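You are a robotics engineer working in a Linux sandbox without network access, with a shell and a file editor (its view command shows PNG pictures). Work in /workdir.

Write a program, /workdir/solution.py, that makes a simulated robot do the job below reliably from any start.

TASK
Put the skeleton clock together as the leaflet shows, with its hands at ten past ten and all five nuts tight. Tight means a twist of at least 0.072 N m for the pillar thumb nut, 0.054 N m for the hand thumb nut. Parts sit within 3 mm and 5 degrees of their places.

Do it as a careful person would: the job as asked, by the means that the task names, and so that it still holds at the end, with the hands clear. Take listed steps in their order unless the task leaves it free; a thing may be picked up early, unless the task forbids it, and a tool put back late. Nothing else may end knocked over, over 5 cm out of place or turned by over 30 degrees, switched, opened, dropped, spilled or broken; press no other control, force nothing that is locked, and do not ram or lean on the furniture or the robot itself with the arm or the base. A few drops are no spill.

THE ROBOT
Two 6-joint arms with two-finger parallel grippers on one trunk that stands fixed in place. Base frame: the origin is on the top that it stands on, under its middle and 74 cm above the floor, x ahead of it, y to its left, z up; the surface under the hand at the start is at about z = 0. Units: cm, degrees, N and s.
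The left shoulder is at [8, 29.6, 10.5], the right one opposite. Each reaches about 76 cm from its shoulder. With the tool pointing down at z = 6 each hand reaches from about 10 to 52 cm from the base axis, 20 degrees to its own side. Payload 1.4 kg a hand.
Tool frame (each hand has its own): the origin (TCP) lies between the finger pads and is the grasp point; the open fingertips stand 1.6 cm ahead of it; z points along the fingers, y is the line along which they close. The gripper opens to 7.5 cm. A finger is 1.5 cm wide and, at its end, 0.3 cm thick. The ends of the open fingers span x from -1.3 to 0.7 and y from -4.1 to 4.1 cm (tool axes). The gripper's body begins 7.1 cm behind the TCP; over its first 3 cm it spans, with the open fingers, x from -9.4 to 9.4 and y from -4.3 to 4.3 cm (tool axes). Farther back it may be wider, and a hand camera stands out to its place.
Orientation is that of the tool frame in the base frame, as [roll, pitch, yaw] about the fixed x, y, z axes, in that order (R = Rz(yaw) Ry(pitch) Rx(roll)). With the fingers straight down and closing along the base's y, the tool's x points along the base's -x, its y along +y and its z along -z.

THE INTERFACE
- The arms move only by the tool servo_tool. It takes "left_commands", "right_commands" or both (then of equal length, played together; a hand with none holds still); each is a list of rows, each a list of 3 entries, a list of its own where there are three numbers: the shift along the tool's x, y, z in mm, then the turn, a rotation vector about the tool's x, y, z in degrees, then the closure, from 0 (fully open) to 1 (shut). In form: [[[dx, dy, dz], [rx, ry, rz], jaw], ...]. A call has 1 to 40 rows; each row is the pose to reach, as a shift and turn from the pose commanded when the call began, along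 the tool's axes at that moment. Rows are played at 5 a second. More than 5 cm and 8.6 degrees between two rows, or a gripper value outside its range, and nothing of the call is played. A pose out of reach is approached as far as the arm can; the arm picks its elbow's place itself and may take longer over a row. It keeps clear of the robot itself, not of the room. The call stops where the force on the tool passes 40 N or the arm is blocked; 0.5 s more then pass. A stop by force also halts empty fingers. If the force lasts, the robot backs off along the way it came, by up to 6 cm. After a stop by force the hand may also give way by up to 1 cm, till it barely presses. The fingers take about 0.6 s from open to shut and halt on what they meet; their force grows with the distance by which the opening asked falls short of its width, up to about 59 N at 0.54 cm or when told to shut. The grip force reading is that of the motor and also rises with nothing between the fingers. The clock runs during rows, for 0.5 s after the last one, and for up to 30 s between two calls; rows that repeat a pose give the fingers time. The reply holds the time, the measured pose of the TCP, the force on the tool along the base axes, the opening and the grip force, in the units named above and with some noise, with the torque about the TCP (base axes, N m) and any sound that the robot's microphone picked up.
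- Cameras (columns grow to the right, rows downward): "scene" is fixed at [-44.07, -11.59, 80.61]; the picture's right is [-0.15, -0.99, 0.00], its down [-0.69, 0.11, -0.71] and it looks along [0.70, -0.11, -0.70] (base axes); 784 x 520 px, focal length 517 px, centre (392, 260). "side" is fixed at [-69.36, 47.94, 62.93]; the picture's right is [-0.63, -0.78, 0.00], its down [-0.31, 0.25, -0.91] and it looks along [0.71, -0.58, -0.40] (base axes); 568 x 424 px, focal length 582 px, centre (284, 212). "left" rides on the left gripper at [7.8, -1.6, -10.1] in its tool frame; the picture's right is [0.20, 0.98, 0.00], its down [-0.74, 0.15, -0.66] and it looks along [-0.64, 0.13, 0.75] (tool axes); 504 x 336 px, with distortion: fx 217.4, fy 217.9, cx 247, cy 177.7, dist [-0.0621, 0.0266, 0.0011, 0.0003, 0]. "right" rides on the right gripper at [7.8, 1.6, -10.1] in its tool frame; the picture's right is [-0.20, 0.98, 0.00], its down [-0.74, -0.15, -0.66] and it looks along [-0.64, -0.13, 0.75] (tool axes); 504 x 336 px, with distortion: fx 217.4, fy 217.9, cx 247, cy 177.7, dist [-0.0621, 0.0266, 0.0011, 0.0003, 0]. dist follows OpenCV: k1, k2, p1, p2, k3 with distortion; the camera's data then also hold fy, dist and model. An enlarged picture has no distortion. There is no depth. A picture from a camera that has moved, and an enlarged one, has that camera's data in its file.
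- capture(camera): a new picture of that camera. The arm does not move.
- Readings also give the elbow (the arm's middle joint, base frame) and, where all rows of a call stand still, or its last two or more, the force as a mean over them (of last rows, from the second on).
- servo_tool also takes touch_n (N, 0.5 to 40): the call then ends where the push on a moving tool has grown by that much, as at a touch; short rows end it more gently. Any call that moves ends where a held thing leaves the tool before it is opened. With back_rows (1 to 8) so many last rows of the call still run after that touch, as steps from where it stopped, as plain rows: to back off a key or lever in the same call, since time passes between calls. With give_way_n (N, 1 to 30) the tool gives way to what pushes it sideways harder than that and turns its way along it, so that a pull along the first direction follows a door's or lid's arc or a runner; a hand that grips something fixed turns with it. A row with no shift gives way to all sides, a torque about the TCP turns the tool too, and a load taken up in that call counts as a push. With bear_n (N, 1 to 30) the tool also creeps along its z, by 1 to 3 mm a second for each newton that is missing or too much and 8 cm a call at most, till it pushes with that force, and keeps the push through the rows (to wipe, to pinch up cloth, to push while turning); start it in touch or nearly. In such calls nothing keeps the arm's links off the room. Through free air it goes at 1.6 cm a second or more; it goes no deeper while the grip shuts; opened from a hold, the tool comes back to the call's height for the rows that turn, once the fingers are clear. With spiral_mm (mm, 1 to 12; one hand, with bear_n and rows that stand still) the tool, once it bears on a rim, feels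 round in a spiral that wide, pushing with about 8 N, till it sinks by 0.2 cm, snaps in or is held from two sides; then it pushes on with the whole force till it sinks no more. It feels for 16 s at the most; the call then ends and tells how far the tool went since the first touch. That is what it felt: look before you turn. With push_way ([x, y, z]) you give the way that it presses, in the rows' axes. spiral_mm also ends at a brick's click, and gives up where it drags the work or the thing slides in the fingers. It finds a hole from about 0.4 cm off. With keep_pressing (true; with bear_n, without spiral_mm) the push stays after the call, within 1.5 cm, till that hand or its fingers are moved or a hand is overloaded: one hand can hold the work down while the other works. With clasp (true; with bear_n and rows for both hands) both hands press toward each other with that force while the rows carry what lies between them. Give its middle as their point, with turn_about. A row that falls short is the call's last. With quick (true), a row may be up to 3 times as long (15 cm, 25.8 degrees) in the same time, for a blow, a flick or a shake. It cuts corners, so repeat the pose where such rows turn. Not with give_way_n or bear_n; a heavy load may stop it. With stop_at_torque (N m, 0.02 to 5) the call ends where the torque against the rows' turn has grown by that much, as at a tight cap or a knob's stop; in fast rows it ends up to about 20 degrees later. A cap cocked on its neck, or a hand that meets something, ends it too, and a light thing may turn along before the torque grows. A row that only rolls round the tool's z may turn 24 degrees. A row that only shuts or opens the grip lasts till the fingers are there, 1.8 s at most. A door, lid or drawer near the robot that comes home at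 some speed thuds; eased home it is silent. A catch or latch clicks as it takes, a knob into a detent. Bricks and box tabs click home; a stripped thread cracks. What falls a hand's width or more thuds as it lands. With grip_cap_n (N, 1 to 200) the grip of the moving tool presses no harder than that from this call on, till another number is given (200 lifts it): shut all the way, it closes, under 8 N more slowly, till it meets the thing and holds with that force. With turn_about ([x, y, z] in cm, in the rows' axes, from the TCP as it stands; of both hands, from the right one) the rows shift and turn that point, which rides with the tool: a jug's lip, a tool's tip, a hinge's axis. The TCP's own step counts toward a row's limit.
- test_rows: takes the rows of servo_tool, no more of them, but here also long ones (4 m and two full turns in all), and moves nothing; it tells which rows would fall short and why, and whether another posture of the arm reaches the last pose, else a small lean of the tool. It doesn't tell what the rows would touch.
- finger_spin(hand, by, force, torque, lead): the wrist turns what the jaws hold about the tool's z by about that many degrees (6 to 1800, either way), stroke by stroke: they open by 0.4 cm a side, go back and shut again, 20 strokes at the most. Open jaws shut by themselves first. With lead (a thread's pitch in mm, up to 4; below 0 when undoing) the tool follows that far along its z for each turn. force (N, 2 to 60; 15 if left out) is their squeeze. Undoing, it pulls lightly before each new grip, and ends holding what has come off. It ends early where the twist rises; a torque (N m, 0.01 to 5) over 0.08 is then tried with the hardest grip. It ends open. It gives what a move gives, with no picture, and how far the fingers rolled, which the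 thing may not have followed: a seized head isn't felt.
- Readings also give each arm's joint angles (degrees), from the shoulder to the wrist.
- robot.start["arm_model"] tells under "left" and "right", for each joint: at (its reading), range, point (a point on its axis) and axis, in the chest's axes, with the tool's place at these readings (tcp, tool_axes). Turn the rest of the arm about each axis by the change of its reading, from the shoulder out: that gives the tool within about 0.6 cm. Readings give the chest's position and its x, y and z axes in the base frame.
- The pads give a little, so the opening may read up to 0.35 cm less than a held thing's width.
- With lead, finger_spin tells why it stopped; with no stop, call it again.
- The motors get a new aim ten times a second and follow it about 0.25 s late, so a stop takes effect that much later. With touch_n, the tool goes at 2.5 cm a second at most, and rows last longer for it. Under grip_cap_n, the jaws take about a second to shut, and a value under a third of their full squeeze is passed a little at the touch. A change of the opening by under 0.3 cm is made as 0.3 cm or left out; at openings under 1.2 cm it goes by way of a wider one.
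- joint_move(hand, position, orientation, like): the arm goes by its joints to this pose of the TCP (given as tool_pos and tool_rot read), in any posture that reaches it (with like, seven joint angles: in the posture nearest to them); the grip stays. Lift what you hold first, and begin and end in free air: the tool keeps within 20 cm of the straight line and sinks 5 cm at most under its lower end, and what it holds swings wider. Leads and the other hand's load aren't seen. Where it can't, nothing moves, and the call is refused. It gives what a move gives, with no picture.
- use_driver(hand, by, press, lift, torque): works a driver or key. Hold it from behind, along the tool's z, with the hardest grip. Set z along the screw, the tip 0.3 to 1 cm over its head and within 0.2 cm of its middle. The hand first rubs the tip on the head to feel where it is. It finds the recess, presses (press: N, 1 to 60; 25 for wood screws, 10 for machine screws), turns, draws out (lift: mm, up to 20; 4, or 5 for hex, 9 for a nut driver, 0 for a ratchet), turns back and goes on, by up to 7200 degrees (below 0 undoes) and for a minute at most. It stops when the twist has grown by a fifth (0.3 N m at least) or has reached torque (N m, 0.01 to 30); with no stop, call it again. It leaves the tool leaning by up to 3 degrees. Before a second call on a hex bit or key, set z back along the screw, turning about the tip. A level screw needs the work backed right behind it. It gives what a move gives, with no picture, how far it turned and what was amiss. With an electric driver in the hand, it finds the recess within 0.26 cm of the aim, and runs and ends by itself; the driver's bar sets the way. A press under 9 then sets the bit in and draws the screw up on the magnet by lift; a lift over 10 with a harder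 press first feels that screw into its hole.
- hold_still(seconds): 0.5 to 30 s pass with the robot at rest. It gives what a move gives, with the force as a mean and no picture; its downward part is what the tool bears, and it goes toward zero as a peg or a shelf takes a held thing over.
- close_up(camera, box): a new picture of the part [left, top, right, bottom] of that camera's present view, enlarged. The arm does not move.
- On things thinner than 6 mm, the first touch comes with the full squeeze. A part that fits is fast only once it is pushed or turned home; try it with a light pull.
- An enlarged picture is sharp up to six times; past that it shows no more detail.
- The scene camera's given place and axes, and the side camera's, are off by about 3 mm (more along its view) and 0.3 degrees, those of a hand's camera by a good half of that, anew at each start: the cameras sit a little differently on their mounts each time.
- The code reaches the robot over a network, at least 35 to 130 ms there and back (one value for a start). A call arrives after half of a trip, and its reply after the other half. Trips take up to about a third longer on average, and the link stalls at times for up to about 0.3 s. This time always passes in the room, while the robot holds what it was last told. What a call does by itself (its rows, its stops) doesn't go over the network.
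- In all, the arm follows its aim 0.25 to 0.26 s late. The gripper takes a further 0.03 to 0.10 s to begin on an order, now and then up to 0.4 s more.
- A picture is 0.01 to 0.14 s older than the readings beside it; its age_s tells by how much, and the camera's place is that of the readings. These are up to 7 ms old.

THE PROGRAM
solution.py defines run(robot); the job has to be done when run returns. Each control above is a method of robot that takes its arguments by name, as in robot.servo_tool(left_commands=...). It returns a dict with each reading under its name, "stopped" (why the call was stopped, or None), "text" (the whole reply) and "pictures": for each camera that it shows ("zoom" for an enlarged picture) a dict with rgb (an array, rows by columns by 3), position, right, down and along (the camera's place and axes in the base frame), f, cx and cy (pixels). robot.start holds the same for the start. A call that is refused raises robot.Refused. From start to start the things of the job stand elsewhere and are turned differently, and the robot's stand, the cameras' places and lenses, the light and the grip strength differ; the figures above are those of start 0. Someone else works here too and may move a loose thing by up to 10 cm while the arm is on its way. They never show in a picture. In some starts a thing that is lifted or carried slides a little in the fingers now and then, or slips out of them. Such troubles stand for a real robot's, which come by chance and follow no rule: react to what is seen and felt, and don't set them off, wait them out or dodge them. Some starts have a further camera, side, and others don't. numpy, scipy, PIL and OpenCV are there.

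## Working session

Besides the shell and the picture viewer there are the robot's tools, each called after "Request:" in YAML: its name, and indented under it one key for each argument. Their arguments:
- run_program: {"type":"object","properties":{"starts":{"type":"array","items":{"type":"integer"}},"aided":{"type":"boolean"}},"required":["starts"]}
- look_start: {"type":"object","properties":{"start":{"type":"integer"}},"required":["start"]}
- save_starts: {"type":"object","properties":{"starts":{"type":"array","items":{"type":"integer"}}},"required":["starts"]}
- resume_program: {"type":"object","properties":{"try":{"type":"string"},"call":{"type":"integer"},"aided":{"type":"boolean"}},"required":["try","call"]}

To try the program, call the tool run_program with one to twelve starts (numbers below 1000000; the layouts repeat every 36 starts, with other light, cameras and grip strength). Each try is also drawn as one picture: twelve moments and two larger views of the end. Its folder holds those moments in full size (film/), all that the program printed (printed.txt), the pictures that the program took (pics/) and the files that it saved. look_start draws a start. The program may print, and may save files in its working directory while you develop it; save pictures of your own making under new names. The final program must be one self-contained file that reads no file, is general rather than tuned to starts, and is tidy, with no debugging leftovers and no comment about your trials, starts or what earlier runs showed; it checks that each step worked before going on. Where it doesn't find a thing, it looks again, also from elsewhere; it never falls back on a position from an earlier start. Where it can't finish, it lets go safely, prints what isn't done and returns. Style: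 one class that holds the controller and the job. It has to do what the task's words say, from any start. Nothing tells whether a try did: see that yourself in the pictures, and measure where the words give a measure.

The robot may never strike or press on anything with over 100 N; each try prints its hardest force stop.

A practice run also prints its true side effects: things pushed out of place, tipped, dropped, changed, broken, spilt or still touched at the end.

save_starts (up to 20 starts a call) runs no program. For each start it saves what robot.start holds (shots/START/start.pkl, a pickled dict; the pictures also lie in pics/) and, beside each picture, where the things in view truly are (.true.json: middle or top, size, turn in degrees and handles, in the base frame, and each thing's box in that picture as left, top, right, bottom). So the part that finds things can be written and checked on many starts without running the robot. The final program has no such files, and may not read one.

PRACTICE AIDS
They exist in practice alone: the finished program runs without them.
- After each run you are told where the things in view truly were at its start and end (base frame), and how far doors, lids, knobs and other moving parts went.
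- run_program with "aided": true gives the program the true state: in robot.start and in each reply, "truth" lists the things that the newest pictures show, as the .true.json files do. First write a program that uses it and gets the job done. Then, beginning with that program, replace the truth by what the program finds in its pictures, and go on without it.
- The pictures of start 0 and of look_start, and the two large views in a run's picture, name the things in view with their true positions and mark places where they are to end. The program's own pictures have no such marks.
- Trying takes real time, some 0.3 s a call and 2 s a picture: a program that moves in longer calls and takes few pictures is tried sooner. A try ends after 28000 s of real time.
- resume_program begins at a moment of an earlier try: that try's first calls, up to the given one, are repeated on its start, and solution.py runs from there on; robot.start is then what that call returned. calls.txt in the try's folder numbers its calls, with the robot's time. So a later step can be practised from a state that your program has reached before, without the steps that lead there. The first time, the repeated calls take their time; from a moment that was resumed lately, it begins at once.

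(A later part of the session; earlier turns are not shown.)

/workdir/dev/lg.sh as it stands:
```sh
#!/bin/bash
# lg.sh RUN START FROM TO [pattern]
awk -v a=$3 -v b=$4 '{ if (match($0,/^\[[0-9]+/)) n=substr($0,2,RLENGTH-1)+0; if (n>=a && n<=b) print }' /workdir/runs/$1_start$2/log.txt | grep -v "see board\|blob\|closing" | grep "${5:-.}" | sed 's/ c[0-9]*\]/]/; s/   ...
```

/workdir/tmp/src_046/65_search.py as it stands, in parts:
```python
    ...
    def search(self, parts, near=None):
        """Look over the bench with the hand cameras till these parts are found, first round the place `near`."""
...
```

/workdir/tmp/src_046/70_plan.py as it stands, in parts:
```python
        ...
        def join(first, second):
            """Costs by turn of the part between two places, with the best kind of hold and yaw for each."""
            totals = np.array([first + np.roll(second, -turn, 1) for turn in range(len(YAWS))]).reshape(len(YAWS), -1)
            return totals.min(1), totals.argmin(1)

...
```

View /workdir/tmp/a.png

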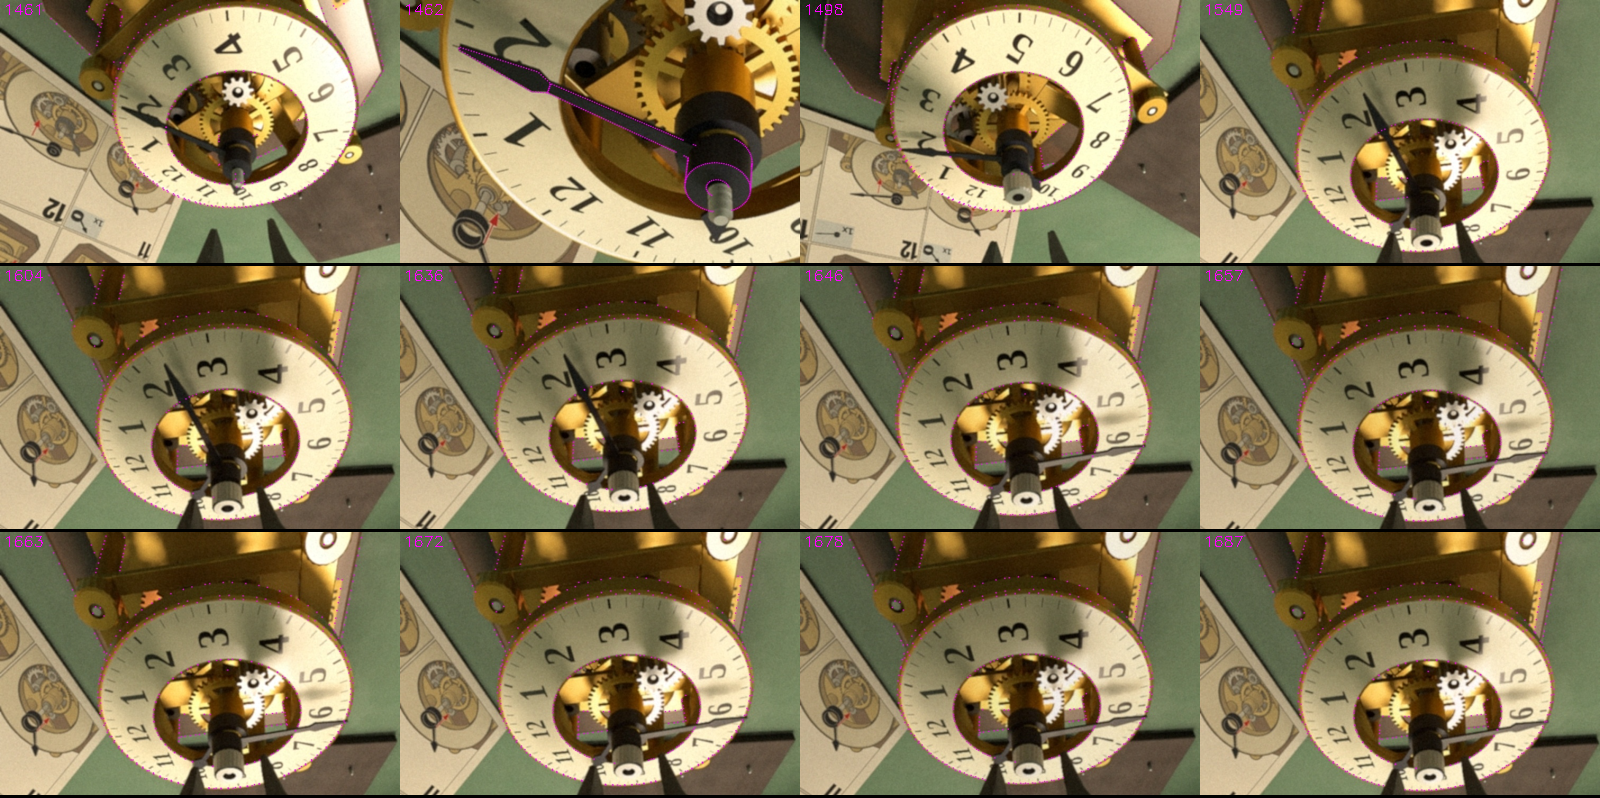

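```bash
cd /workdir; cat src/50_control.py; grep -n "def pinch" -A12 src/*.py
```

```text
# ---------------------------------------------------------------- the controller and the job

PITCHES = np.radians([-58, -51, -44, -35, -25, -12, 0, 8, 16, 24, 32, 39, 44, 48, 51, 58, 65])
SWINGS = np.radians([0, -5, 5, -10, 10])
PLAY = np.radians(0.17)
FLOOR = 5.0
GLARE = 0.06  # bright edges make a held part look this much nearer than it is


class Trouble(Exception):
    """A step did not work out."""


class ClockMaker:
    def __init__(self, robot):
        self.robot, self.reply = robot, robot.start
        self.random = np.random.default_rng(0)
        self.arms = [Arm(name, robot.start) for name in ("left", "right")]
        self.lenses = {name: View(picture) for name, picture in robot.start["pictures"].items()}
        self.board = Thing("backboard", BOARD)
        self.leaflet = Thing("leaflet", LEAFLET)
        self.peg_board = Thing("peg board", PEG_BOARD)
        self.parts = kit()
        self.things = [self.board, self.leaflet, self.peg_board, *self.parts]
        self.walls, self.aimed, self.shunned, self.halt = np.zeros((0, 4)), [], [], ""
        own = block_diag(np.diag(np.radians([1.8, 1.5, 1.5, 3, 2.5, 3]) ** 2), loose(0.17, tilt=0.2), loose(0.3, tilt=0.25))
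        shared = block_diag(np.zeros((12, 12)), loose(1.1, 0.6, 1.0, 2.0))
        self.doubt = block_diag(np.block([[own + shared, shared], [shared, own + shared]]), loose(0.02, tilt=0.02))

    # ------------------------------------------------------------ joint control

    def call(self, control, **arguments):
        try:
            reply = getattr(self.robot, control)(**arguments)
        except self.robot.Refused as refusal:
            raise Trouble(f"a call was refused ({refusal})") from None
        self.reply = {**self.reply, **reply}
        for arm in self.arms:
            if arm.name + "_tool_pos" in reply:
                arm.read, arm.width = arm.solve(arm.stand @ told_pose(reply, arm.name)), reply[arm.name + "_width"]
            if arm.held:
                arm.held.at = arm.tool @ arm.grasp
        return reply

    def take_aim(self, arm):
        """Make the commanded pose a known one: the one the arm is in."""
        arm.aim = arm.mark = arm.read
        with suppress(Trouble):
            self.call("joint_move", hand=arm.name, position=list(self.reply[arm.name + "_tool_pos"]),
                      orientation=list(self.reply[arm.name + "_tool_rot"]))

    def commands(self, arm, rows, opening):
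        steps = inverse(arm.place(arm.aim)) @ arm.place(np.array(rows))
        return {arm.name + "_commands": [[(10 * step[:3, 3]).tolist(), np.degrees(turn_of(step)).tolist(), max(1 - opening / 7.5, 0.0)]
                                         for step in steps]}

    def play(self, arm, aims, **options):
        """Command these read joint angles one row after another; True unless the robot stopped."""
        rows = [arm.aim]
        for aim in aims:
            step = gap(arm.place(rows[-1]), arm.place(aim))
            count = int(max(np.linalg.norm(step[:3]) / 4.6, np.degrees(np.linalg.norm(step[3:])) / 8.0)) + 1
            rows += list(np.linspace(rows[-1], aim, count + 1)[1:])
        for first in range(1, len(rows), 40):
            reply = self.call("servo_tool", **self.commands(arm, rows[first:first + 40], arm.opening), **options)
            arm.aim = rows[first:first + 40][-1]
            halted = self.halt = reply["stopped"] or "short" * ("short" in reply["text"])
            if halted:  # a stop resets the commanded poses of both hands
                self.take_aim(arm)
                self.take_aim(self.other(arm))
            if arm.held and arm.width < arm.held.width - 0.55:
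                part, arm.held = arm.held, None
                self.lose(part, "slipped out of the fingers")
            if halted:
                return False
        return True

    def follow(self, arm, path, **options):
        """Pass one set of joint angles a row, each joint's aim ahead of it by what its friction takes."""
        aims = []
        for read in np.array(path) - arm.offset:
            gain = (read - arm.mark) * arm.way
            turned = gain < -np.radians(0.08)
            arm.way, arm.mark = np.where(turned, -arm.way, arm.way), np.where(turned | (gain > 0), read, arm.mark)
            aims.append(read + np.where(arm.way > 0, arm.band[0], -arm.band[1]))
        arm.goal, arm.landing = arm.place(path[-1]), None
        return self.play(arm, np.clip(aims + aims[-1:], LOWEST - 0.025, HIGHEST + 0.025), **options)

    def paced(self, arm, route, pace):
        """Rows along the route of joint angles, about `pace` cm apart, easing in and out."""
        route = np.array(route)
        tools = arm.place(route)
        lengths = [max(np.linalg.norm(g[:3]), 28 * np.linalg.norm(g[3:]), 20 * np.abs(b - a).max(), 1e-6)
                   for g, a, b in zip(map(gap, tools, tools[1:]), route, route[1:])]
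        marks = np.concatenate([[0], np.cumsum(lengths)])
        count = int(marks[-1] / pace) + 3
        speeds = np.minimum(np.minimum(np.arange(1, count + 1) / 3, np.arange(count, 0, -1) / 3), 1)
        places = np.cumsum(speeds) / speeds.sum() * marks[-1]
        return list(np.stack([np.interp(places, marks, joint) for joint in route.T], 1))

    def line(self, arm, start, goal):
        """Joint angles along the straight way between two tool poses, as far as the arm reaches."""
        step = gap(start, goal)
        shares = np.linspace(0, 1, int(np.linalg.norm(step[:3]) / 0.5) + 2)
        route = arm.solve(np.array([nudged(start, share * step) for share in shares]))
        return route[:max(np.argmin([*(arm.slack(route) > -1.0), False]), 1)]

    def glide(self, arm, goal, pace=0.5, **options):
        """Go on in a straight line from the last goal."""
        return self.follow(arm, self.paced(arm, np.repeat(self.line(arm, arm.goal, goal), 2, 0), pace), **options)

    def stroke(self, arm, goal, rise=2.0):
        """Come down to the pose with every joint turning one way, so that friction holds each back repeatably."""
        if arm.landing is not None:
            short = np.clip((arm.landing - arm.read) * arm.way, -0.012, 0.012)
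            arm.band = np.clip(arm.band + 0.8 * short * [arm.way > 0, arm.way < 0], -0.005, 0.04)
        for share in (1.0, 0.4):
            route = self.line(arm, goal, shifted(goal, UP * rise * share))[::-1]
            if len(route) < 3:
                return self.glide(arm, goal)
            way = np.where(route[-1] - route[-3] > -2e-4, 1, -1)
            extra = -way * np.maximum(share * np.radians([0.8, 1.1, 1.1, 1.4, 1.4, 1.4]) - way * (route[-1] - route[0]), 0)
            top = route[0] + extra
            rows = self.paced(arm, [arm.joints, top], 1.5) + [top]
            for left, aside in zip((0.97, 0.84, 0.68, 0.52, 0.36, 0.24, 0.12, 0), (0.9, 0.6, 0.3, 0.1, 0, 0, 0, 0)):
                rows.append([np.interp(1 - left, np.linspace(0, 1, len(route)), joint) for joint in route.T] + aside * extra)
            arm.mark = arm.read
            if self.follow(arm, rows):
                arm.landing = route[-1] - arm.offset
                return
            if self.halt != "short":
                break
        raise Trouble("the arm was stopped on its way down")

    def set_jaws(self, arm, opening, **options):
        """Open or shut the fingers, with the joints' aims in the middle of their friction so that none creeps."""
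        arm.opening = min(opening, 7.5)
        self.play(arm, [arm.read + (arm.band[0] - arm.band[1]) / 2] * (2 if opening else 4), **options)

    def grip(self, arm, part, force):
        """Shut the fingers; True if they press on something as wide as the part."""
        self.set_jaws(arm, 0.0, grip_cap_n=force)
        if self.reply[arm.name + "_finger_force"] < force / 2:
            self.set_jaws(arm, 0.0)
        self.say("width", arm.width, self.reply[arm.name + "_finger_force"])
        return -0.45 < arm.width - part.width < 0.3

    # ------------------------------------------------------------ keeping clear

    def bodies(self, skip=()):
        """Shape and pose of the known things and of the robot, but for those in `skip`."""
        found = [(thing.solid, thing.at) for thing in self.things if thing.at is not None and thing not in skip]
        found += [(REST_OF_BENCH, self.leaflet.at)] * (self.leaflet.at is not None)
        found += [(Balls(*arm.balls(arm.joints, arm.width)), np.eye(4)) for arm in self.arms if arm not in skip]
        return found + [(ARM_BASE, pose(arm.base * [1, 1, 0])) for arm in self.arms] + [(CAMERA_POST, np.eye(4))]

    def clearance(self, arm, joints, width, floor=0.0, skip=(), laden=False):
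        """For each set of joint angles, the least gap between the arm and anything else, up to 4 cm."""
        centres, radii = arm.balls(joints, width)
        own = np.linalg.norm(centres[:, :5, None] - centres[:, None, -5:], axis=3) - radii[:5, None] - radii[-5:]
        if laden and arm.held:
            load = carry(arm.place(joints) @ arm.grasp, arm.held.points)
            centres, radii = np.concatenate([load, centres], 1), np.concatenate([np.zeros(load.shape[1]), radii])
        radii = np.broadcast_to(radii, centres.shape[:2])
        room = np.minimum(centres[..., 2] - radii - floor, (centres @ self.walls[:, :3].T + self.walls[:, 3]).min(2, initial=99) - radii)
        low, high = centres.min((0, 1)) - 12, centres.max((0, 1)) + 12
        for body, at in self.bodies([arm, arm.held, *skip]):
            middle = carry(at, body.middle)
            if np.linalg.norm(np.clip(middle, low, high) - middle) < body.radius:
                near = ((centres - middle) ** 2).sum(2) < (radii + body.radius + 6.5) ** 2
                near[:, -10:] &= body is not ARM_BASE
                wary = 0.4 if body is CAMERA_POST or body is ARM_BASE else 2.5 * isinstance(body, Balls)
                if near.any():
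                    room[near] = np.minimum(room[near], body.distance(carry(inverse(at), centres[near])) - radii[near] - wary)
        return np.min([room.min(1), own.min((1, 2)), np.minimum(self.keep_out(arm, joints, width) + 1.8, 4.0)], 0)

    def keep_out(self, arm, joints, width):
        """How far the hand, placed as the arm's readings have it, stays out of the room that the robot keeps round its fixed parts."""
        centres, radii = arm.balls(joints - arm.offset, width)
        big = np.flatnonzero((radii[:-10] > 0.5) | (radii[:-10] < 0.16))
        points = carry(inverse(arm.stand), centres[:, big]).reshape(-1, 3)
        room = np.min([CAMERA_POST.distance(points) - 1.5, *(KEPT_CLEAR.distance(points - a.base * [1, 1, 0]) for a in self.arms)], 0)
        return (room.reshape(len(joints), -1) - radii[big]).min(1)

    def objection(self, arm, tool, opening):
        """A cost for what the robot, by its own test, has against going down to that tool pose and a little round it."""
        shifts = [(0, 0, 3), (0, 0, 1.5), (0, 0, 0), (0, 0, -0.6), *(rz(yaw) @ (0.7, 0, 0) for yaw in YAWS[::6])]
        near = np.array([arm.solve(shifted(tool, shift)) for shift in np.array(shifts)]) - arm.offset
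        rows, short = [*np.linspace(arm.aim, near[0], 13)[1:-1], *near], [14]
        with suppress(Trouble):
            listed = re.search(r"short: row ([\d, ]*\d)", self.call("test_rows", **self.commands(arm, rows, opening))["text"])
            short = [int(row) for row in listed[1].split(",")] if listed else []
        return np.inf if 14 in short else 4.0 * sum(row > 11 for row in short)

    def route(self, arm, goal, margin):
        """Joint angles that lead to the goal clear of everything (two trees grown toward each other)."""
        ends = np.array([arm.joints, goal])
        width = max(arm.width, arm.opening)
        spare = self.clearance(arm, ends, width, FLOOR, laden=True) - 0.25
        scale = np.array([40, 40, 35, 25, 20, 10.0])

        def free(a, b):
            way = np.linspace(a, b, int(np.linalg.norm((b - a) * scale) / 1.5) + 2)
            away = np.linalg.norm((way[:, None] - ends) * scale, axis=2)
            need = np.minimum((spare + 0.12 * away).min(1), margin)
            return all((self.clearance(arm, way[part], width, FLOOR, laden=True) > need[part]).all()
                       for part in (slice(2, None, 5), slice(None)) if len(way[part]))

        trees, path = [[(ends[0], None)], [(ends[1], None)]], list(ends) if free(*ends) else None
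        for turn in range(1500):
            if path:
                break
            near = ends[0] + self.random.uniform() * (ends[1] - ends[0]) if turn % 3 else ends[turn % 2]
            sample = near + self.random.normal(size=6) * np.array([0.3, 0.3, 0.3, 0.35, 0.25, 0.3]) * self.random.uniform(0.2, 1 + turn / 150)
            sample = np.clip(sample, LOWEST + arm.offset + 0.02, HIGHEST + arm.offset - 0.02)
            joined = []
            for tree in trees:
                node = min(tree, key=lambda n: np.linalg.norm((n[0] - sample) * scale))
                if free(node[0], sample):
                    tree.append((sample, node))
                    joined.append(tree[-1])
            if len(joined) == 2:
                halves = [[], []]
                for half, node in zip(halves, joined):
                    while node:
                        half.append(node[0])
                        node = node[1]
                path = halves[0][::-1] + halves[1][1:]
        if not path:
            raise Trouble("no free way for the arm")
        for _ in range(12 * (len(path) > 2)):
            i, j = sorted(self.random.choice(len(path) - 1, 2))
            a, b = (path[k] + self.random.uniform() * (path[k + 1] - path[k]) for k in (i, j))
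            if i < j and free(a, b):
                path = path[:i + 1] + [a, b] + path[j + 1:]
        return path

    def travel(self, arm, goal, margin=2.0):
        """Go round everything to these joint angles; if stopped, back off and take a wider way."""
        for wider in (0, 1.0, 1.8):
            rows = self.paced(arm, self.route(arm, goal, min(margin + wider, 3.9)), 2.2 if arm.held else 3.2)
            arm.mark = arm.read
            if self.follow(arm, rows):
                return
            passed = np.abs(np.array(rows) - arm.joints).max(1).argmin()
            arm.mark = arm.read
            self.follow(arm, self.paced(arm, [arm.joints, *rows[max(passed - 3, 0):passed + 1][::-1]], 2.0))
        raise Trouble("the arm was stopped on its way")

    def get_to(self, arm, goal, margin=2.0):
        """Clear the way and go to these joint angles; False if the arm doesn't get there."""
        try:
            self.make_way(arm, goal)
            self.travel(arm, goal, margin)
        except Trouble as trouble:
            self.say("TROUBLE on the way", trouble)
            return False
        return True

    def other(self, arm):
        return self.arms[1 - self.arms.index(arm)]

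    def apart(self, arm, joints, other_joints):
        """For each set of joint angles, the least gap between the arm and the other one at those."""
        centres, radii = arm.balls(joints, arm.width)
        body = Balls(*self.other(arm).balls(other_joints, self.other(arm).width))
        return (body.distance(centres.reshape(-1, 3)).reshape(centres.shape[:2]) - radii).min(1)

    def park(self, arm, goals=()):
        """Fold the arm up, turned outward as far as there is room, and clear of the other arm's next joint angles."""
        folds, yaws = [(-22, 5), (-35, 5), (20, -45), (-58, 25), (42, -62)], [60, 45, 80, 30, 100, 15, 0, -15, -40]
        poses = np.radians([[np.sign(arm.base[1]) * yaw, *fold, -15, 0, 0] for fold in folds for yaw in yaws])
        merit = self.clearance(arm, poses, arm.width, FLOOR)
        for goal in goals:
            merit = np.minimum(merit, self.apart(arm, poses, goal) / 2.5)
        merit -= np.add.outer([0, 0.02, 0.5, 0.5, 0.6], 0.04 * np.arange(len(yaws))).ravel()
        goal = poses[np.argmax(merit + 0.5 * (np.abs(poses - arm.joints).max(1) < 0.1))]
        if np.abs(goal - arm.joints).max() > 0.1:
            self.travel(arm, goal, 3.0)

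    def park_both(self):
        for arm in self.arms:
            with suppress(Trouble):
                self.park(arm)

    def make_way(self, arm, *goals):
        """Park the other arm clear of these joint angles."""
        self.park(self.other(arm), goals)
        if goals and self.apart(arm, np.array(goals), self.other(arm).joints).min() < 1.3:
            raise Trouble("the other arm is in the way")
src/40_arm.py:35:def pinch(low, pitch, yaw, side=0.0, deep=1.0):
src/40_arm.py-36-    """Tool poses that take hold of an upright axis, with the lowest corner of the fingertips at that height.
src/40_arm.py-37-
src/40_arm.py-38-    In a `deep` hold, pitched fingers have the axis run through that corner rather than between the corners.
src/40_arm.py-39-    """
src/40_arm.py-40-    across = 0.06 + 0.5 * deep * np.clip(pitch / 0.9, -1, 1)
src/40_arm.py-41-    height = low + np.abs((np.where(pitch > 0, 0.66, -0.54) - across) * np.sin(pitch))
src/40_arm.py-42-    tips = pose(np.multiply.outer(height, UP), rz(yaw) @ ry(-pitch) @ FLIP)
src/40_arm.py-43-    return tips @ pose(np.stack(np.broadcast_arrays(-across, side, -TIP), -1))
src/40_arm.py-44-
src/40_arm.py-45-
src/40_arm.py-46-def any_pinches(solid, yaws):
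src/40_arm.py-47-    """The ways to pinch the solid's tubes across and its discs by the rim: each a width and tool poses in its frame."""
```

```bash
cd /workdir; W=170 dev/lg.sh 046 88 1629 1660 | cut -c1-170; for s in 88 98; do grep -n "TROUBLE\|span" runs/046_start$s/log.txt | cut -c1-130; done
```

```text
[1630 t2874] see seated [0.56 0.65] [ 0.08 -0.01 0.04 -0.03 0.9 -0. ]
[1630 t2874] straddle [-0.12 -0.16 0.06] 0
[1631 t2876] width 1.12 25.8
[1633 t2882] stroke 0.04 0 False -0.27 104.55 1.27 [-0.02, -0.04, 0.07] [-2.1, -3.8, 0.4] 1.12 [-0.11 0.04 -0.19]
[1637 t2887] see seated [0.57 0.63] [ 0.09 -0.02 0.04 0.1 0.56 0. ]
[1640 t2892] straddle [ 0.02 -0.06 0.29] 3
[1641 t2894] width 1.27 26.8
[1643 t2901] stroke 0.04 0 False -0.14 104.69 1.02 [0.05, -0.02, 0.05] [-2.5, -4.4, 0.3] 1.27 [0.12 0.04 0.34]
[1647 t2906] see seated [0.56 0.63] [ 0.08 -0.01 0.03 0.09 0.65 0. ]
[1650 t2911] straddle [-0.06 0.03 -0.31] 3
[1651 t2913] width 1.2 23.5
 !! 1652 servo_tool stopped in row 7 (right hand): the torque grew by the amount asked; the commanded pose is now the measured one | time: 2915.7 right joints allow a tur
[1654 t2917] stroke 0.03 1 False -0.22 23.44 -0.07 [0.0, -0.01, -0.02] [0.0, -0.4, 0.2] 1.12 [-0.11 0.08 -0.25]
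[1658 t2920] see seated [0.53 0.63] [ 0.07 -0.01 0.02 0.09 0.92 0. ]
[1658 t2920] straddle [ 0.01 -0.06 -0.11] 0
[1659 t2922] width 1.2 28.1
[1660 t2928] stroke 0.02 1 True -0.22 39.22 1.46 [-0.01, 0.05, 0.18] [2.2, 1.3, 0.7] 1.12 [-0.19 0.15 -0.41]
145:[143 t192 c59] TROUBLE the barrel is not where it was
254:[270 t367 c69] TROUBLE the large wheel does not go down to its seat
460:[495 t672 c92] span left [  0. 525. 290.]
549:[615 t971 c101] span right [  0. 250.  15.]
638:[733 t1262 c109] span right [ 12. 190.  55.]
726:[864 t1541 c115] TROUBLE the pillar nut 3 does not get tight
727:[868 t1546 c115] span right [ 20. 195.  50.]
805:[972 t1695 c121] span left [  6. 525. 300.]
876:[1066 t1954 c128] TROUBLE the minute wheel was not caught by the fingers
1043:[1255 t2236 c150] TROUBLE the hour hand was not caught by the fingers
1058:[1275 t2270 c153] TROUBLE the fingers do not get to the hour hand
1073:[1293 t2294 c157] TROUBLE the fingers do not get to the hour hand
1121:[1355 t2381 c161] TROUBLE the hour hand does not go down to its seat
1249:[1499 t2577 c173] span right [ 20. 185.  80.]
396:[446 t610 c88] span left [ 12. 225.  60.]
518:[612 t978 c99] span left [  0. 250.  15.]
610:[734 t1288 c108] span right [  6. 690. 460.]
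696:[852 t1593 c115] span right [ 20. 260. 155.]
758:[936 t1765 c120] TROUBLE the pillar nut 4 does not get tight
759:[940 t1770 c120] span left [ 20. 185.  80.]
766:[952 t1796 c120] TROUBLE the pillar nut 4 does not get tight
767:[956 t1801 c121] span left [ 20. 180.  85.]
1125:[1366 t2413 c154] span right [ 30. 275. 155.]
```

```bash
cd /workdir; W=150 dev/lg.sh 046 88 733 975 | grep "stroke\|straddle\|TROU\|span\|width" | cut -c1-150 | awk '/straddle/{s=$4" "$5" "$6" "$7" "$8; next} /width/{w=$4; next} {print $0" | "s" w"w}' | cut -c1-190 | tail -32
```

```text
[733 t1262] span right [ 12. 190. 55.] |  w
[744 t1284] stroke 0.46 0 False 0.25 134.84 1.2 [0.01, 0.02, 0.0] [-3.8, -4.3, -0.4] 1.39 [-0.41 -0.16 -0.42] | [-0.38 -0.3 -0.64] 3  w1.48
[755 t1299] stroke 0.43 1 False -0.23 9.83 0.3 [-0.04, 0.1, 0.01] [0.6, 0.9, -0.2] 1.43 [0.27 0.03 0. ] | [0.17 0.15 0.45] 3  w1.43
[764 t1313] stroke 0.45 1 True -0.21 40.0 1.01 [0.02, 0.03, 0.02] [1.8, 1.1, -0.2] 1.41 [ 0.04 -0.21 0.01] | [ 0.17 -0.06 0.43] 3 w1.44
[773 t1330] stroke 0.43 0 False 0.18 134.82 1.11 [-0.03, 0.01, 0.03] [-1.4, -2.8, -0.6] 1.41 [-0.41 -0.13 -0.32] | [ 0.02 -0.12 -0.25] 3 w1.41
[782 t1351] stroke 0.41 0 False -0.21 135.12 0.86 [0.02, -0.09, 0.07] [-3.9, -4.2, -0.4] 1.41 [-0.38 -0.18 -0.15] | [-0.08 -0.05 0.26] 3  w1.41
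[788 t1366] stroke 0.33 0 False -0.21 134.76 1.11 [-0.01, 0.04, 0.04] [-1.4, -1.1, 1.6] 1.41 [-0.32 -0.19 -0.42] | [-0.19 -0.08 -0.05] 0  w1.41
[794 t1379] stroke 0.33 0 False -0.21 135.08 0.73 [0.11, -0.06, 0.01] [-3.7, -4.3, -0.6] 1.41 [-0.31 -0.19 -0.32] | [-0.22 -0.12 -0.07] 0  w1.41
[800 t1395] stroke 0.3 0 False -0.21 135.05 0.83 [0.04, -0.09, 0.02] [-4.4, -4.3, -0.2] 1.41 [-0.27 -0.19 -0.32] | [-0.16 -0.06 -0.06] 0  w1.41
[808 t1414] stroke 0.26 0 False -0.02 134.96 0.98 [0.1, -0.05, 0.03] [-2.1, -3.6, 0.0] 1.41 [-0.27 -0.21 -0.02] | [-0.11 -0.12 0.07] 2  w1.41
[817 t1436] stroke 0.24 0 False -0.24 134.5 1.38 [0.15, 0.12, 0.06] [2.3, 0.2, 3.0] 1.41 [-0.15 -0.27 0.11] | [0.12 0.02 0.37] 3  w1.41
[823 t1449] stroke 0.2 0 False -0.24 134.82 1.0 [0.03, 0.09, 0.04] [-3.8, -3.8, 0.1] 1.41 [-0.23 -0.19 -0.34] | [-0.31 -0.1 0.03] 0  w1.41
[831 t1468] stroke 0.16 0 False -0.17 135.05 0.79 [0.0, -0.01, 0.03] [-3.2, -2.8, -0.1] 1.41 [-0.2 -0.25 -0.08] | [-0.17 -0.05 -0.04] 2  w1.41
[838 t1486] stroke 0.14 0 False -0.43 134.96 1.04 [-0.01, 0.03, 0.04] [-3.5, -3.7, 0.1] 1.39 [-0.52 -0.19 -0.68] | [ 0.08 -0.04 0.13] 1 w1.39
[844 t1502] stroke 0.12 0 False -0.43 134.98 0.93 [-0.05, 0.01, 0.06] [-3.1, -1.6, -0.6] 1.41 [-0.34 -0.16 -0.39] | [-0.11 -0.09 0.07] 0  w1.41
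[851 t1517] stroke 0.09 0 False -0.43 134.88 1.01 [-0.02, 0.04, 0.08] [-2.7, -2.5, 0.6] 1.39 [-0.33 -0.22 -0.56] | [-0.28 -0.09 -0.12] 0  w1.41
[858 t1533] stroke 0.06 0 False -0.43 134.69 1.25 [0.0, -0.05, 0.02] [-3.2, -1.5, 0.1] 1.41 [-0.3 -0.21 -0.34] | [-0.13 -0.08 0.04] 0  w1.41
[863 t1540] stroke 0.03 0 False -0.43 0.42 -0.0 [0.02, 0.02, -0.03] [-1.3, -1.5, -0.6] 0.0 [-0.13 -0. -1.12] | [-0.12 -0.02 -0.1 ] 0 w0.0
[864 t1541] TROUBLE the pillar nut 3 does not get tight | [-0.12 -0.02 -0.1 ] 0 w0.0
[868 t1546] span right [ 20. 195. 50.] | [-0.12 -0.02 -0.1 ] 0 w0.0
[881 t1565] stroke 0.04 1 False -0.27 3.45 0.39 [-0.04, 0.08, 0.03] [0.8, 0.8, 1.4] 1.41 [0.05 0.12 0.03] | [ 0.17 -0.06 0.51] 3 w1.41
[889 t1578] stroke 0.04 1 True -0.2 40.08 0.66 [-0.02, 0.01, 0.03] [2.5, 2.8, 2.8] 1.41 [-0.13 0.2 -0.4 ] | [-0.03 0.08 -0.1 ] 2 w1.41
[898 t1594] stroke 0.04 0 False -0.01 144.79 0.9 [0.03, 0.06, 0.01] [-3.4, -3.9, 0.7] 1.41 [ 0.21 -0.05 -0.14] | [-0.04 -0.03 -0.05] 2  w1.41
[910 t1613] stroke 0.01 1 False -0.53 56.26 0.03 [0.01, 0.03, 0.03] [0.3, 0.6, 0.0] 1.41 [ 0.07 0.17 -0.29] | [0.09 0.09 0.29] 3  w1.44
[916 t1625] stroke -0.02 1 True -0.53 39.41 1.23 [0.0, 0.04, 0.15] [2.9, 1.7, 1.8] 1.48 [-0.23 0.19 -0.42] | [-0.16 -0.12 0.16] 0  w1.44
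[922 t1633] stroke -0.0 2 False -0.53 24.51 1.54 [0.02, 0.15, 0.22] [3.7, 1.7, 3.6] 1.44 [-0.65 0.18 -0.43] | [-0.06 -0.26 0.1 ] 0 w1.48
[972 t1695] span left [ 6. 525. 300.] | [-0.06 -0.26 0.1 ] 0 w1.41
```

```bash
cd /workdir; W=150 dev/lg.sh 046 98 852 1010 | grep "stroke\|straddle\|TROU\|span\|width" | cut -c1-150 | awk '/straddle/{s=$4" "$5" "$6" "$7" "$8; next} /width/{w=$4; next} {print $0" | "s" w"w}' | cut -c1-190 | tail -30; echo; W=150 dev/lg.sh 046 98 1366 1700 | grep "stroke\|straddle\|TROU\|span\|width" | cut -c1-150 | awk '/straddle/{s=$4" "$5" "$6" "$7" "$8; next} /width/{w=$4; next} {print $0" | "s" w"w}' | cut -c1-190 | tail -22
```

```text
[852 t1593] span right [ 20. 260. 155.] |  w
[862 t1613] stroke 0.5 0 False 0.25 104.75 0.71 [0.08, 0.01, 0.03] [-4.3, -3.9, -0.4] 1.5 [ 0.15 0.14 -0.16] | [-0.24 -0.02 -0. ] 2 w1.5
[871 t1630] stroke 0.47 0 False -0.23 104.66 0.78 [0.02, 0.08, 0.03] [-3.9, -3.9, -0.1] 1.42 [ 0.15 0.14 -0.03] | [-0.15 0.03 0.45] 3  w1.45
[877 t1643] stroke 0.46 0 False -0.23 104.65 0.86 [-0.08, 0.08, 0.05] [-2.7, -3.1, 0.4] 1.4 [-0.01 0.14 -0.35] | [ 0. -0.07 0.1 ] w1.46
[883 t1657] stroke 0.42 0 False -0.23 104.59 0.95 [-0.06, 0.04, 0.05] [-5.2, -3.2, 0.5] 1.47 [ 0.06 0.1 -0.37] | [-0.06 0.07 -0.01] 0  w1.48
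[889 t1672] stroke 0.43 0 False -0.23 104.79 0.77 [-0.03, 0.07, 0.04] [-3.2, -1.7, 0.0] 1.48 [-0.04 0.16 -0.39] | [-0.1 -0.12 0.02] 0  w1.48
[896 t1687] stroke 0.37 0 False 0.11 104.56 1.01 [0.01, 0.07, 0.06] [-3.7, -4.4, -0.1] 1.39 [-0.03 0.13 -0.35] | [-0.12 -0.03 0.05] 1  w1.39
[905 t1705] stroke 0.34 0 False -0.49 104.97 0.53 [0.07, 0.06, 0.08] [-2.5, -0.9, 0.3] 1.41 [-0.04 0.16 -0.43] | [-0.19 -0.03 0.44] 3  w1.48
[912 t1718] stroke 0.32 0 False -0.29 104.59 0.97 [0.01, 0.02, 0.04] [-4.7, -2.2, 1.1] 1.38 [-0.1 0.12 -0.82] | [-0.12 -0.03 -0.09] 1  w1.39
[918 t1732] stroke 0.24 0 False -0.29 105.04 0.58 [0.02, 0.05, 0.07] [-4.7, -4.4, -0.5] 1.4 [-0.11 0.06 -0.53] | [-0.07 -0.1 0.06] 0  w1.48
[924 t1744] stroke 0.28 0 False -0.29 104.47 1.06 [-0.06, 0.04, 0.02] [-3.8, -3.1, 0.4] 1.48 [ 0.03 0.11 -0.33] | [-0.25 -0.14 -0.15] 0  w1.48
[930 t1757] stroke 0.26 0 False -0.29 104.59 1.03 [-0.07, 0.08, 0.03] [-4.8, -3.6, 0.6] 1.48 [-0.11 0.12 -0.49] | [-0.25 -0.17 -0.08] 0  w1.48
[935 t1764] stroke 0.21 0 False -0.29 -0.42 -0.09 [0.0, 0.01, 0.01] [0.8, 0.7, -0.1] 0.0 [-0.35 -0.26 -1. ] | [-0.25 0.03 -0.13] 0  w0.0
[936 t1765] TROUBLE the pillar nut 4 does not get tight | [-0.25 0.03 -0.13] 0  w0.0
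[940 t1770] span left [ 20. 185. 80.] | [-0.25 0.03 -0.13] 0  w0.0
[951 t1795] stroke 0.19 0 False 0.06 -0.58 -0.08 [-0.01, -0.01, -0.02] [-1.7, 2.0, -0.3] 0.0 [-0.58 -0.13 -1.11] | [-0.07 0.01 -0.7 ] 3 w0.0
[952 t1796] TROUBLE the pillar nut 4 does not get tight | [-0.07 0.01 -0.7 ] 3 w0.0
[956 t1801] span left [ 20. 180. 85.] | [-0.07 0.01 -0.7 ] 3 w0.0
[970 t1821] stroke 0.18 1 False -0.53 1.88 0.9 [0.02, 0.05, 0.11] [1.5, -1.4, 1.9] 1.45 [ 0.06 0.1 -0.06] | [ 0.08 -0.12 0.52] 3 w1.48
[976 t1832] stroke 0.18 1 True -0.53 39.91 0.64 [0.02, 0.03, 0.08] [4.1, -3.5, 3.2] 1.4 [-0.28 0.22 -0.61] | [-0.08 0.11 0.02] 0  w1.41
[982 t1843] stroke 0.18 0 False -0.53 94.91 0.66 [0.03, -0.03, 0.06] [-3.0, 1.4, 0.2] 1.4 [ 0.04 0.08 -0.31] | [-0.19 0.12 -0.09] 0  w1.41
[989 t1858] stroke 0.08 0 False -0.53 94.95 0.6 [0.05, -0.02, 0.06] [-4.6, 3.4, 0.1] 1.4 [-0.03 0.04 -0.72] | [-0.04 -0. -0.07] 0  w1.4
[995 t1872] stroke 0.15 0 False -0.53 94.86 0.86 [0.05, 0.03, 0.04] [-3.6, 2.4, 0.2] 1.39 [-0.23 0.06 -0.63] | [-0.22 0.11 -0.09] 0  w1.39
[1001 t1886] stroke 0.12 0 False -0.53 95.04 0.52 [0.07, -0.01, 0.07] [-4.3, 3.0, -0.2] 1.4 [-0.01 0.08 -0.58] | [-0.02 0.03 0.02] 0  w1.4
[1008 t1901] stroke 0.09 0 False -0.53 94.61 1.05 [0.1, -0.01, 0.02] [-2.4, 0.3, 0.6] 1.4 [-0.14 0.07 -0.64] | [-0.06 0. -0.06] 0  w1.41

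[1374 t2429] stroke 0.53 0 False 0.0 119.35 1.02 [-0.08, 0.02, 0.05] [-2.5, -3.7, 0.8] 1.12 [-0.06 0.13 -0.36] | [-0.18 -0.1 -0.13] 0  w1.13
[1380 t2444] stroke 0.5 0 False 0.0 119.29 0.89 [-0.03, 0.07, 0.04] [-3.2, -3.9, 0.0] 1.18 [ 0.04 0.19 -0.33] | [-0.11 -0.11 0.01] 0  w1.19
[1386 t2458] stroke 0.48 0 False 0.0 119.31 1.03 [-0.02, 0.02, 0.06] [-3.0, -3.4, 0.7] 1.17 [ 0.04 0.17 -0.2 ] | [-0.14 -0.05 0.1 ] 0 w1.19
[1392 t2471] stroke 0.45 0 False 0.0 119.67 0.77 [-0.07, 0.06, 0.05] [-2.7, -3.6, 0.7] 1.12 [-0.11 0.16 -0.24] | [-0.23 -0.24 -0.06] 0  w1.12
[1398 t2485] stroke 0.4 0 False 0.0 119.54 0.85 [-0.05, 0.04, 0.01] [-3.1, -4.8, 0.3] 1.18 [-0.06 0.13 -0.28] | [-0.04 -0.09 -0.05] 0  w1.19
[1404 t2499] stroke 0.39 0 False 0.0 119.53 0.93 [-0.02, 0.02, 0.01] [-2.6, -3.8, 0.2] 1.17 [-0.17 0.11 -0.23] | [-0.01 -0.23 -0.14] 0  w1.19
[1410 t2512] stroke 0.42 0 False 0.0 119.57 0.75 [-0.02, 0.09, 0.02] [-1.9, -3.5, 0.1] 1.12 [-0.05 0.21 -0.34] | [-0.07 -0.16 -0.1 ] 0 w1.13
[1416 t2526] stroke 0.36 0 False 0.0 119.22 1.12 [-0.05, 0.08, 0.04] [-2.9, -4.0, -0.5] 1.18 [ 0.01 0.13 -0.32] | [-0.08 -0.07 -0.05] 0  w1.19
[1422 t2541] stroke 0.32 0 False 0.0 119.51 0.68 [0.02, -0.03, 0.05] [-3.0, -4.2, -0.4] 1.17 [0.23 0.13 0.15] | [-0.11 -0.17 -0.02] 0  w1.19
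[1428 t2554] stroke 0.3 0 False 0.0 119.46 0.88 [-0.04, 0.06, 0.04] [-3.0, -4.2, -0.4] 1.12 [-0.01 0.14 -0.29] | [-0.06 -0.11 -0.14] 0  w1.13
[1434 t2567] stroke 0.27 0 False 0.0 119.33 1.13 [-0.06, -0.01, 0.03] [-2.8, -4.3, 0.6] 1.18 [0.04 0.13 0.01] | [ 0. -0.21 -0.16] 0 w1.19
[1440 t2583] stroke 0.25 0 False 0.0 119.51 0.75 [-0.01, 0.01, 0.05] [-3.1, -3.9, -0.5] 1.16 [-0.03 0.14 -0.33] | [-0.05 -0.1 -0.16] 0  w1.19
[1446 t2597] stroke 0.22 0 False 0.0 119.37 0.9 [0.01, 0.05, 0.09] [-2.8, -3.0, -0.7] 1.12 [ 0.02 0.17 -0.21] | [-0.1 -0.11 -0.06] 0  w1.13
[1452 t2611] stroke 0.2 0 False 0.0 119.19 1.0 [-0.03, 0.06, 0.07] [-3.5, -3.9, 0.5] 1.18 [ 0.08 0.15 -0.28] | [-0.05 0. -0.16] 0  w1.18
[1458 t2627] stroke 0.18 0 False 0.0 119.85 0.47 [0.01, 0.06, 0.01] [-2.9, -3.5, 0.0] 1.13 [-0.04 0.17 -0.25] | [-0.09 -0.1 -0.17] 0  w1.18
[1467 t2648] stroke 0.15 0 False -0.13 119.45 0.82 [0.01, -0.01, 0.07] [-3.6, -3.2, 0.4] 1.13 [ 0.13 0.15 -0.13] | [-0.13 -0.07 -0.06] 3  w1.17
[1473 t2664] stroke 0.11 0 False -0.13 119.62 0.65 [-0.02, 0.01, 0.07] [-2.3, -4.6, -1.1] 1.19 [-0.02 0.13 -0.39] | [-0.08 0.03 -0.11] 0  w1.19
[1480 t2679] stroke 0.08 0 False -0.13 119.03 1.17 [0.01, 0.04, 0.13] [-3.0, -4.9, 0.8] 1.13 [ 0.17 0.14 -0.13] | [-0. -0.01 0.05] 0  w1.18
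[1488 t2689] stroke 0.06 0 False -0.13 6.49 -0.02 [0.02, 0.0, 0.0] [0.2, -0.6, -0.5] 0.0 [-0.47 0.12 -0.73] | [-0.22 -0.25 -0.15] 0  w1.16
[1499 t2701] stroke 0.07 1 False -0.29 1.4 0.23 [-0.03, 0.04, 0.02] [0.1, -0.2, 1.2] 1.18 [-0.04 0.03 0.02] | [-0.13 0.05 0.21] 3  w1.19
[1505 t2713] stroke 0.06 1 True -0.29 39.26 1.13 [0.0, 0.0, 0.1] [3.5, 1.8, 1.2] 1.13 [-0.19 -0.04 -0.28] | [-0.11 0.04 -0.05] 0  w1.19
[1513 t2721] stroke 0.05 2 False -0.29 0.62 0.13 [-0.03, 0.0, 0.1] [-0.1, 0.4, 0.3] 1.16 [-0.5 0.01 -0.09] | [ 0.17 -0.26 0.04] 0 w1.14
```

```bash
cd /workdir; ls runs/046_start98 | grep -v state_; cat > tmp/n7.py <<'E'
import re,glob,sys
for f in sorted(glob.glob('runs/04[3-6]_*/log.txt')):
    name=None; rows=[]
    def flush():
        if rows and name and sys.argv[1] in name:
            tot=0; s=''
            for h,st,sl,deg,lag,mz in rows:
                if st==0 and not sl: tot+=deg; 
            k=max([i for i,r in enumerate(rows) if r[1]==0 and not r[2]] or [0])
            print(f[5:16].ljust(12),name[-5:],'h0 %.2f'%rows[0][0],'to stop %4.0f'%(sum(r[3] for r in rows[:k+2])),' '.join('[%.2f %d%s %.0f %.1f %.2f]'%(h,st,'s'*sl,deg,lag,mz) for h,st,sl,deg,lag,mz in rows[k:]))
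    for l in open(f):
        m=re.search(r'\] plan (.*?) \d\.\d+ (left|right)',l)
        if m:
            flush(); name=m[1]; rows=[]
        m=re.search(r'\] stroke (\S+) (\d+) (True|False) (\S+) (\S+) (\S+) \[(.*?)\]',l)
        if m:
            rows.append((float(m[1]),int(m[2]),m[3]=='True',float(m[5]),float(m[6]),float(m[7].split(',')[2])))
    flush()
E
python3 tmp/n7.py hand | cut -c1-230
```

```text
b
calls.txt
film
film.png
log.txt
o
pics
printed.txt
q
solution.py
046_start10  d nut h0 0.50 to stop 2186 [0.09 0 205 0.8 0.04] [0.03 1 139 0.2 0.10] [0.02 2s 4 0.0 0.07]
046_start79  d nut h0 0.51 to stop 2196 [0.14 0 250 1.0 0.04] [0.09 1 195 -0.0 0.07] [0.04 2s 15 0.1 0.07]
046_start88  d nut h0 0.54 to stop 2330 [0.04 0 105 1.0 0.05] [0.03 1 23 -0.1 -0.02] [0.02 1s 39 1.5 0.18] [0.02 1 84 0.4 0.03] [0.03 1s 39 1.5 0.12] [0.03 2 39 0.7 0.10]
046_start98  d nut h0 0.53 to stop 2158 [0.06 0 6 -0.0 0.00] [0.07 1 1 0.2 0.02] [0.06 1s 39 1.1 0.10] [0.05 2 1 0.1 0.10]
```

```bash
cd /workdir; python3 tmp/n7.py pillar | tail -32 | cut -c1-200; grep -n "^ !! 14[89]\|^ !! 15[01]" runs/046_start98/log.txt | cut -c1-420
```

```text
046_start10  nut 1 h0 0.48 to stop 2280 [0.03 0 234 1.5 0.02] [0.02 1 173 0.3 0.02] [-0.02 2s 1 -0.0 0.02]
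046_start10  nut 2 h0 0.43 to stop 2264 [0.05 0 234 0.8 0.04] [-0.01 1 157 0.0 0.02] [-0.04 2s 23 -0.1 0.02]
046_start10  nut 3 h0 0.37 to stop 2250 [-0.02 0 234 1.0 0.03] [-0.06 1 141 -0.0 -0.01] [-0.09 2s 8 0.0 0.02]
046_start10  nut 4 h0 0.45 to stop 2214 [0.05 0 229 0.7 0.06] [-0.01 1 149 0.1 0.01] [-0.04 2s 39 1.7 0.19]
046_start79  nut 1 h0 0.44 to stop 2240 [0.02 0 239 0.8 0.07] [-0.01 1 86 -0.1 0.02] [-0.02 2s 1 0.1 0.05]
046_start79  nut 2 h0 0.49 to stop 2174 [0.10 0 245 0.5 0.02] [0.05 1 218 0.1 0.02] [-0.04 2s 39 1.5 0.16]
046_start79  nut 3 h0 0.55 to stop 2107 [0.11 0 84 0.9 0.05] [0.09 1 83 2.2 0.24] [0.09 2s 1 0.0 0.02]
046_start79  nut 4 h0 0.44 to stop 2186 [0.07 0 250 0.0 0.08] [0.00 1 190 0.2 0.03] [-0.00 2s 11 -0.0 0.03]
046_start88  nut 1 h0 0.45 to stop 2237 [0.07 0 234 1.4 0.01] [0.03 1 127 0.2 0.02] [0.00 2s 4 0.1 0.06]
046_start88  nut 2 h0 0.45 to stop 2270 [0.05 0 234 1.1 0.01] [-0.02 1 161 0.3 0.02] [-0.04 2s 29 0.1 0.03]
046_start88  nut 3 h0 0.46 to stop 2183 [0.04 0 145 0.9 0.01] [0.01 1 56 0.0 0.03] [-0.02 1s 39 1.2 0.15] [-0.00 2 25 1.5 0.22]
046_start88  nut 4 h0 0.54 to stop 2160 [0.13 0 225 0.9 0.02] [0.07 1 138 0.2 0.02] [0.05 2s 5 0.0 0.04]
046_start98  nut 1 h0 0.51 to stop 2220 [0.02 0 165 1.1 0.02] [-0.00 1 77 0.1 0.03] [-0.03 2s 39 1.6 0.21]
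046_start98  nut 2 h0 0.49 to stop 2246 [0.05 0 234 1.3 0.03] [0.03 1 138 0.1 0.04] [0.01 2s 4 0.0 0.04]
046_start98  nut 3 h0 0.47 to stop 2203 [0.09 0 229 0.9 0.05] [-0.02 1 136 -0.1 0.01] [-0.02 2s 39 1.6 0.18]
046_start98  nut 4 h0 0.50 to stop 2278 [-0.03 0 94 1.3 0.09] [-0.02 1 3 0.2 0.01] [-0.04 2s 5 -0.0 0.02]
```

```bash
cd /workdir; cat > tmp/n8.py <<'E'
import re,glob,sys,collections
for f in sorted(glob.glob('runs/0[34]*_*/log.txt')):
    name=None; w=collections.defaultdict(list)
    for l in open(f):
        m=re.search(r'\] plan (.*?) \d\.\d+ (left|right)',l)
        if m: name=m[1]
        m=re.search(r'\] width (\S+) (\S+)',l)
        if m and name in('minute hand','hand nut') and float(m[1])>0.5: w[name].append((float(m[1]),float(m[2])))
    if w['hand nut']:
        a=sorted(x[0] for x in w['hand nut'])
        print(f[5:17],'hand',[x for x in w['minute hand']][:3],'nut',a[0],a[-3:],len(a))
E
python3 tmp/n8.py | cut -c1-130
```

```text
042_start36/ hand [(1.23, 31.8), (1.27, 35.5)] nut 1.14 [1.19, 1.19, 1.2] 12
042_start37/ hand [(1.31, 28.4), (1.28, 33.6)] nut 1.12 [1.18, 1.18, 1.18] 13
042_start46/ hand [(1.29, 30.5), (1.25, 31.3)] nut 1.12 [1.2, 1.2, 1.2] 14
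042_start49/ hand [(1.29, 36.3), (1.27, 31.1)] nut 1.12 [1.2, 1.2, 1.2] 16
042_start64/ hand [(1.3, 33.8)] nut 1.12 [1.2, 1.2, 1.2] 12
042_start65/ hand [(1.3, 34.9)] nut 1.12 [1.12, 1.14, 1.17] 6
042_start66/ hand [(1.26, 32.2), (1.26, 32.4)] nut 1.12 [1.15, 1.18, 1.18] 12
042_start67/ hand [(1.27, 30.7)] nut 1.12 [1.19, 1.19, 1.19] 12
042_start68/ hand [(1.27, 33.7)] nut 1.13 [1.19, 1.19, 1.19] 12
042_start70/ hand [(1.26, 31.7)] nut 1.11 [1.18, 1.2, 1.2] 12
046_start101 hand [(1.3, 32.9)] nut 1.12 [1.21, 1.21, 1.21] 13
046_start79/ hand [(1.26, 31.4)] nut 1.12 [1.19, 1.19, 1.19] 12
046_start88/ hand [(1.27, 33.8)] nut 1.12 [1.2, 1.2, 1.27] 28
046_start98/ hand [(1.29, 35.4), (1.27, 30.5)] nut 1.12 [1.19, 1.19, 1.19] 23
```

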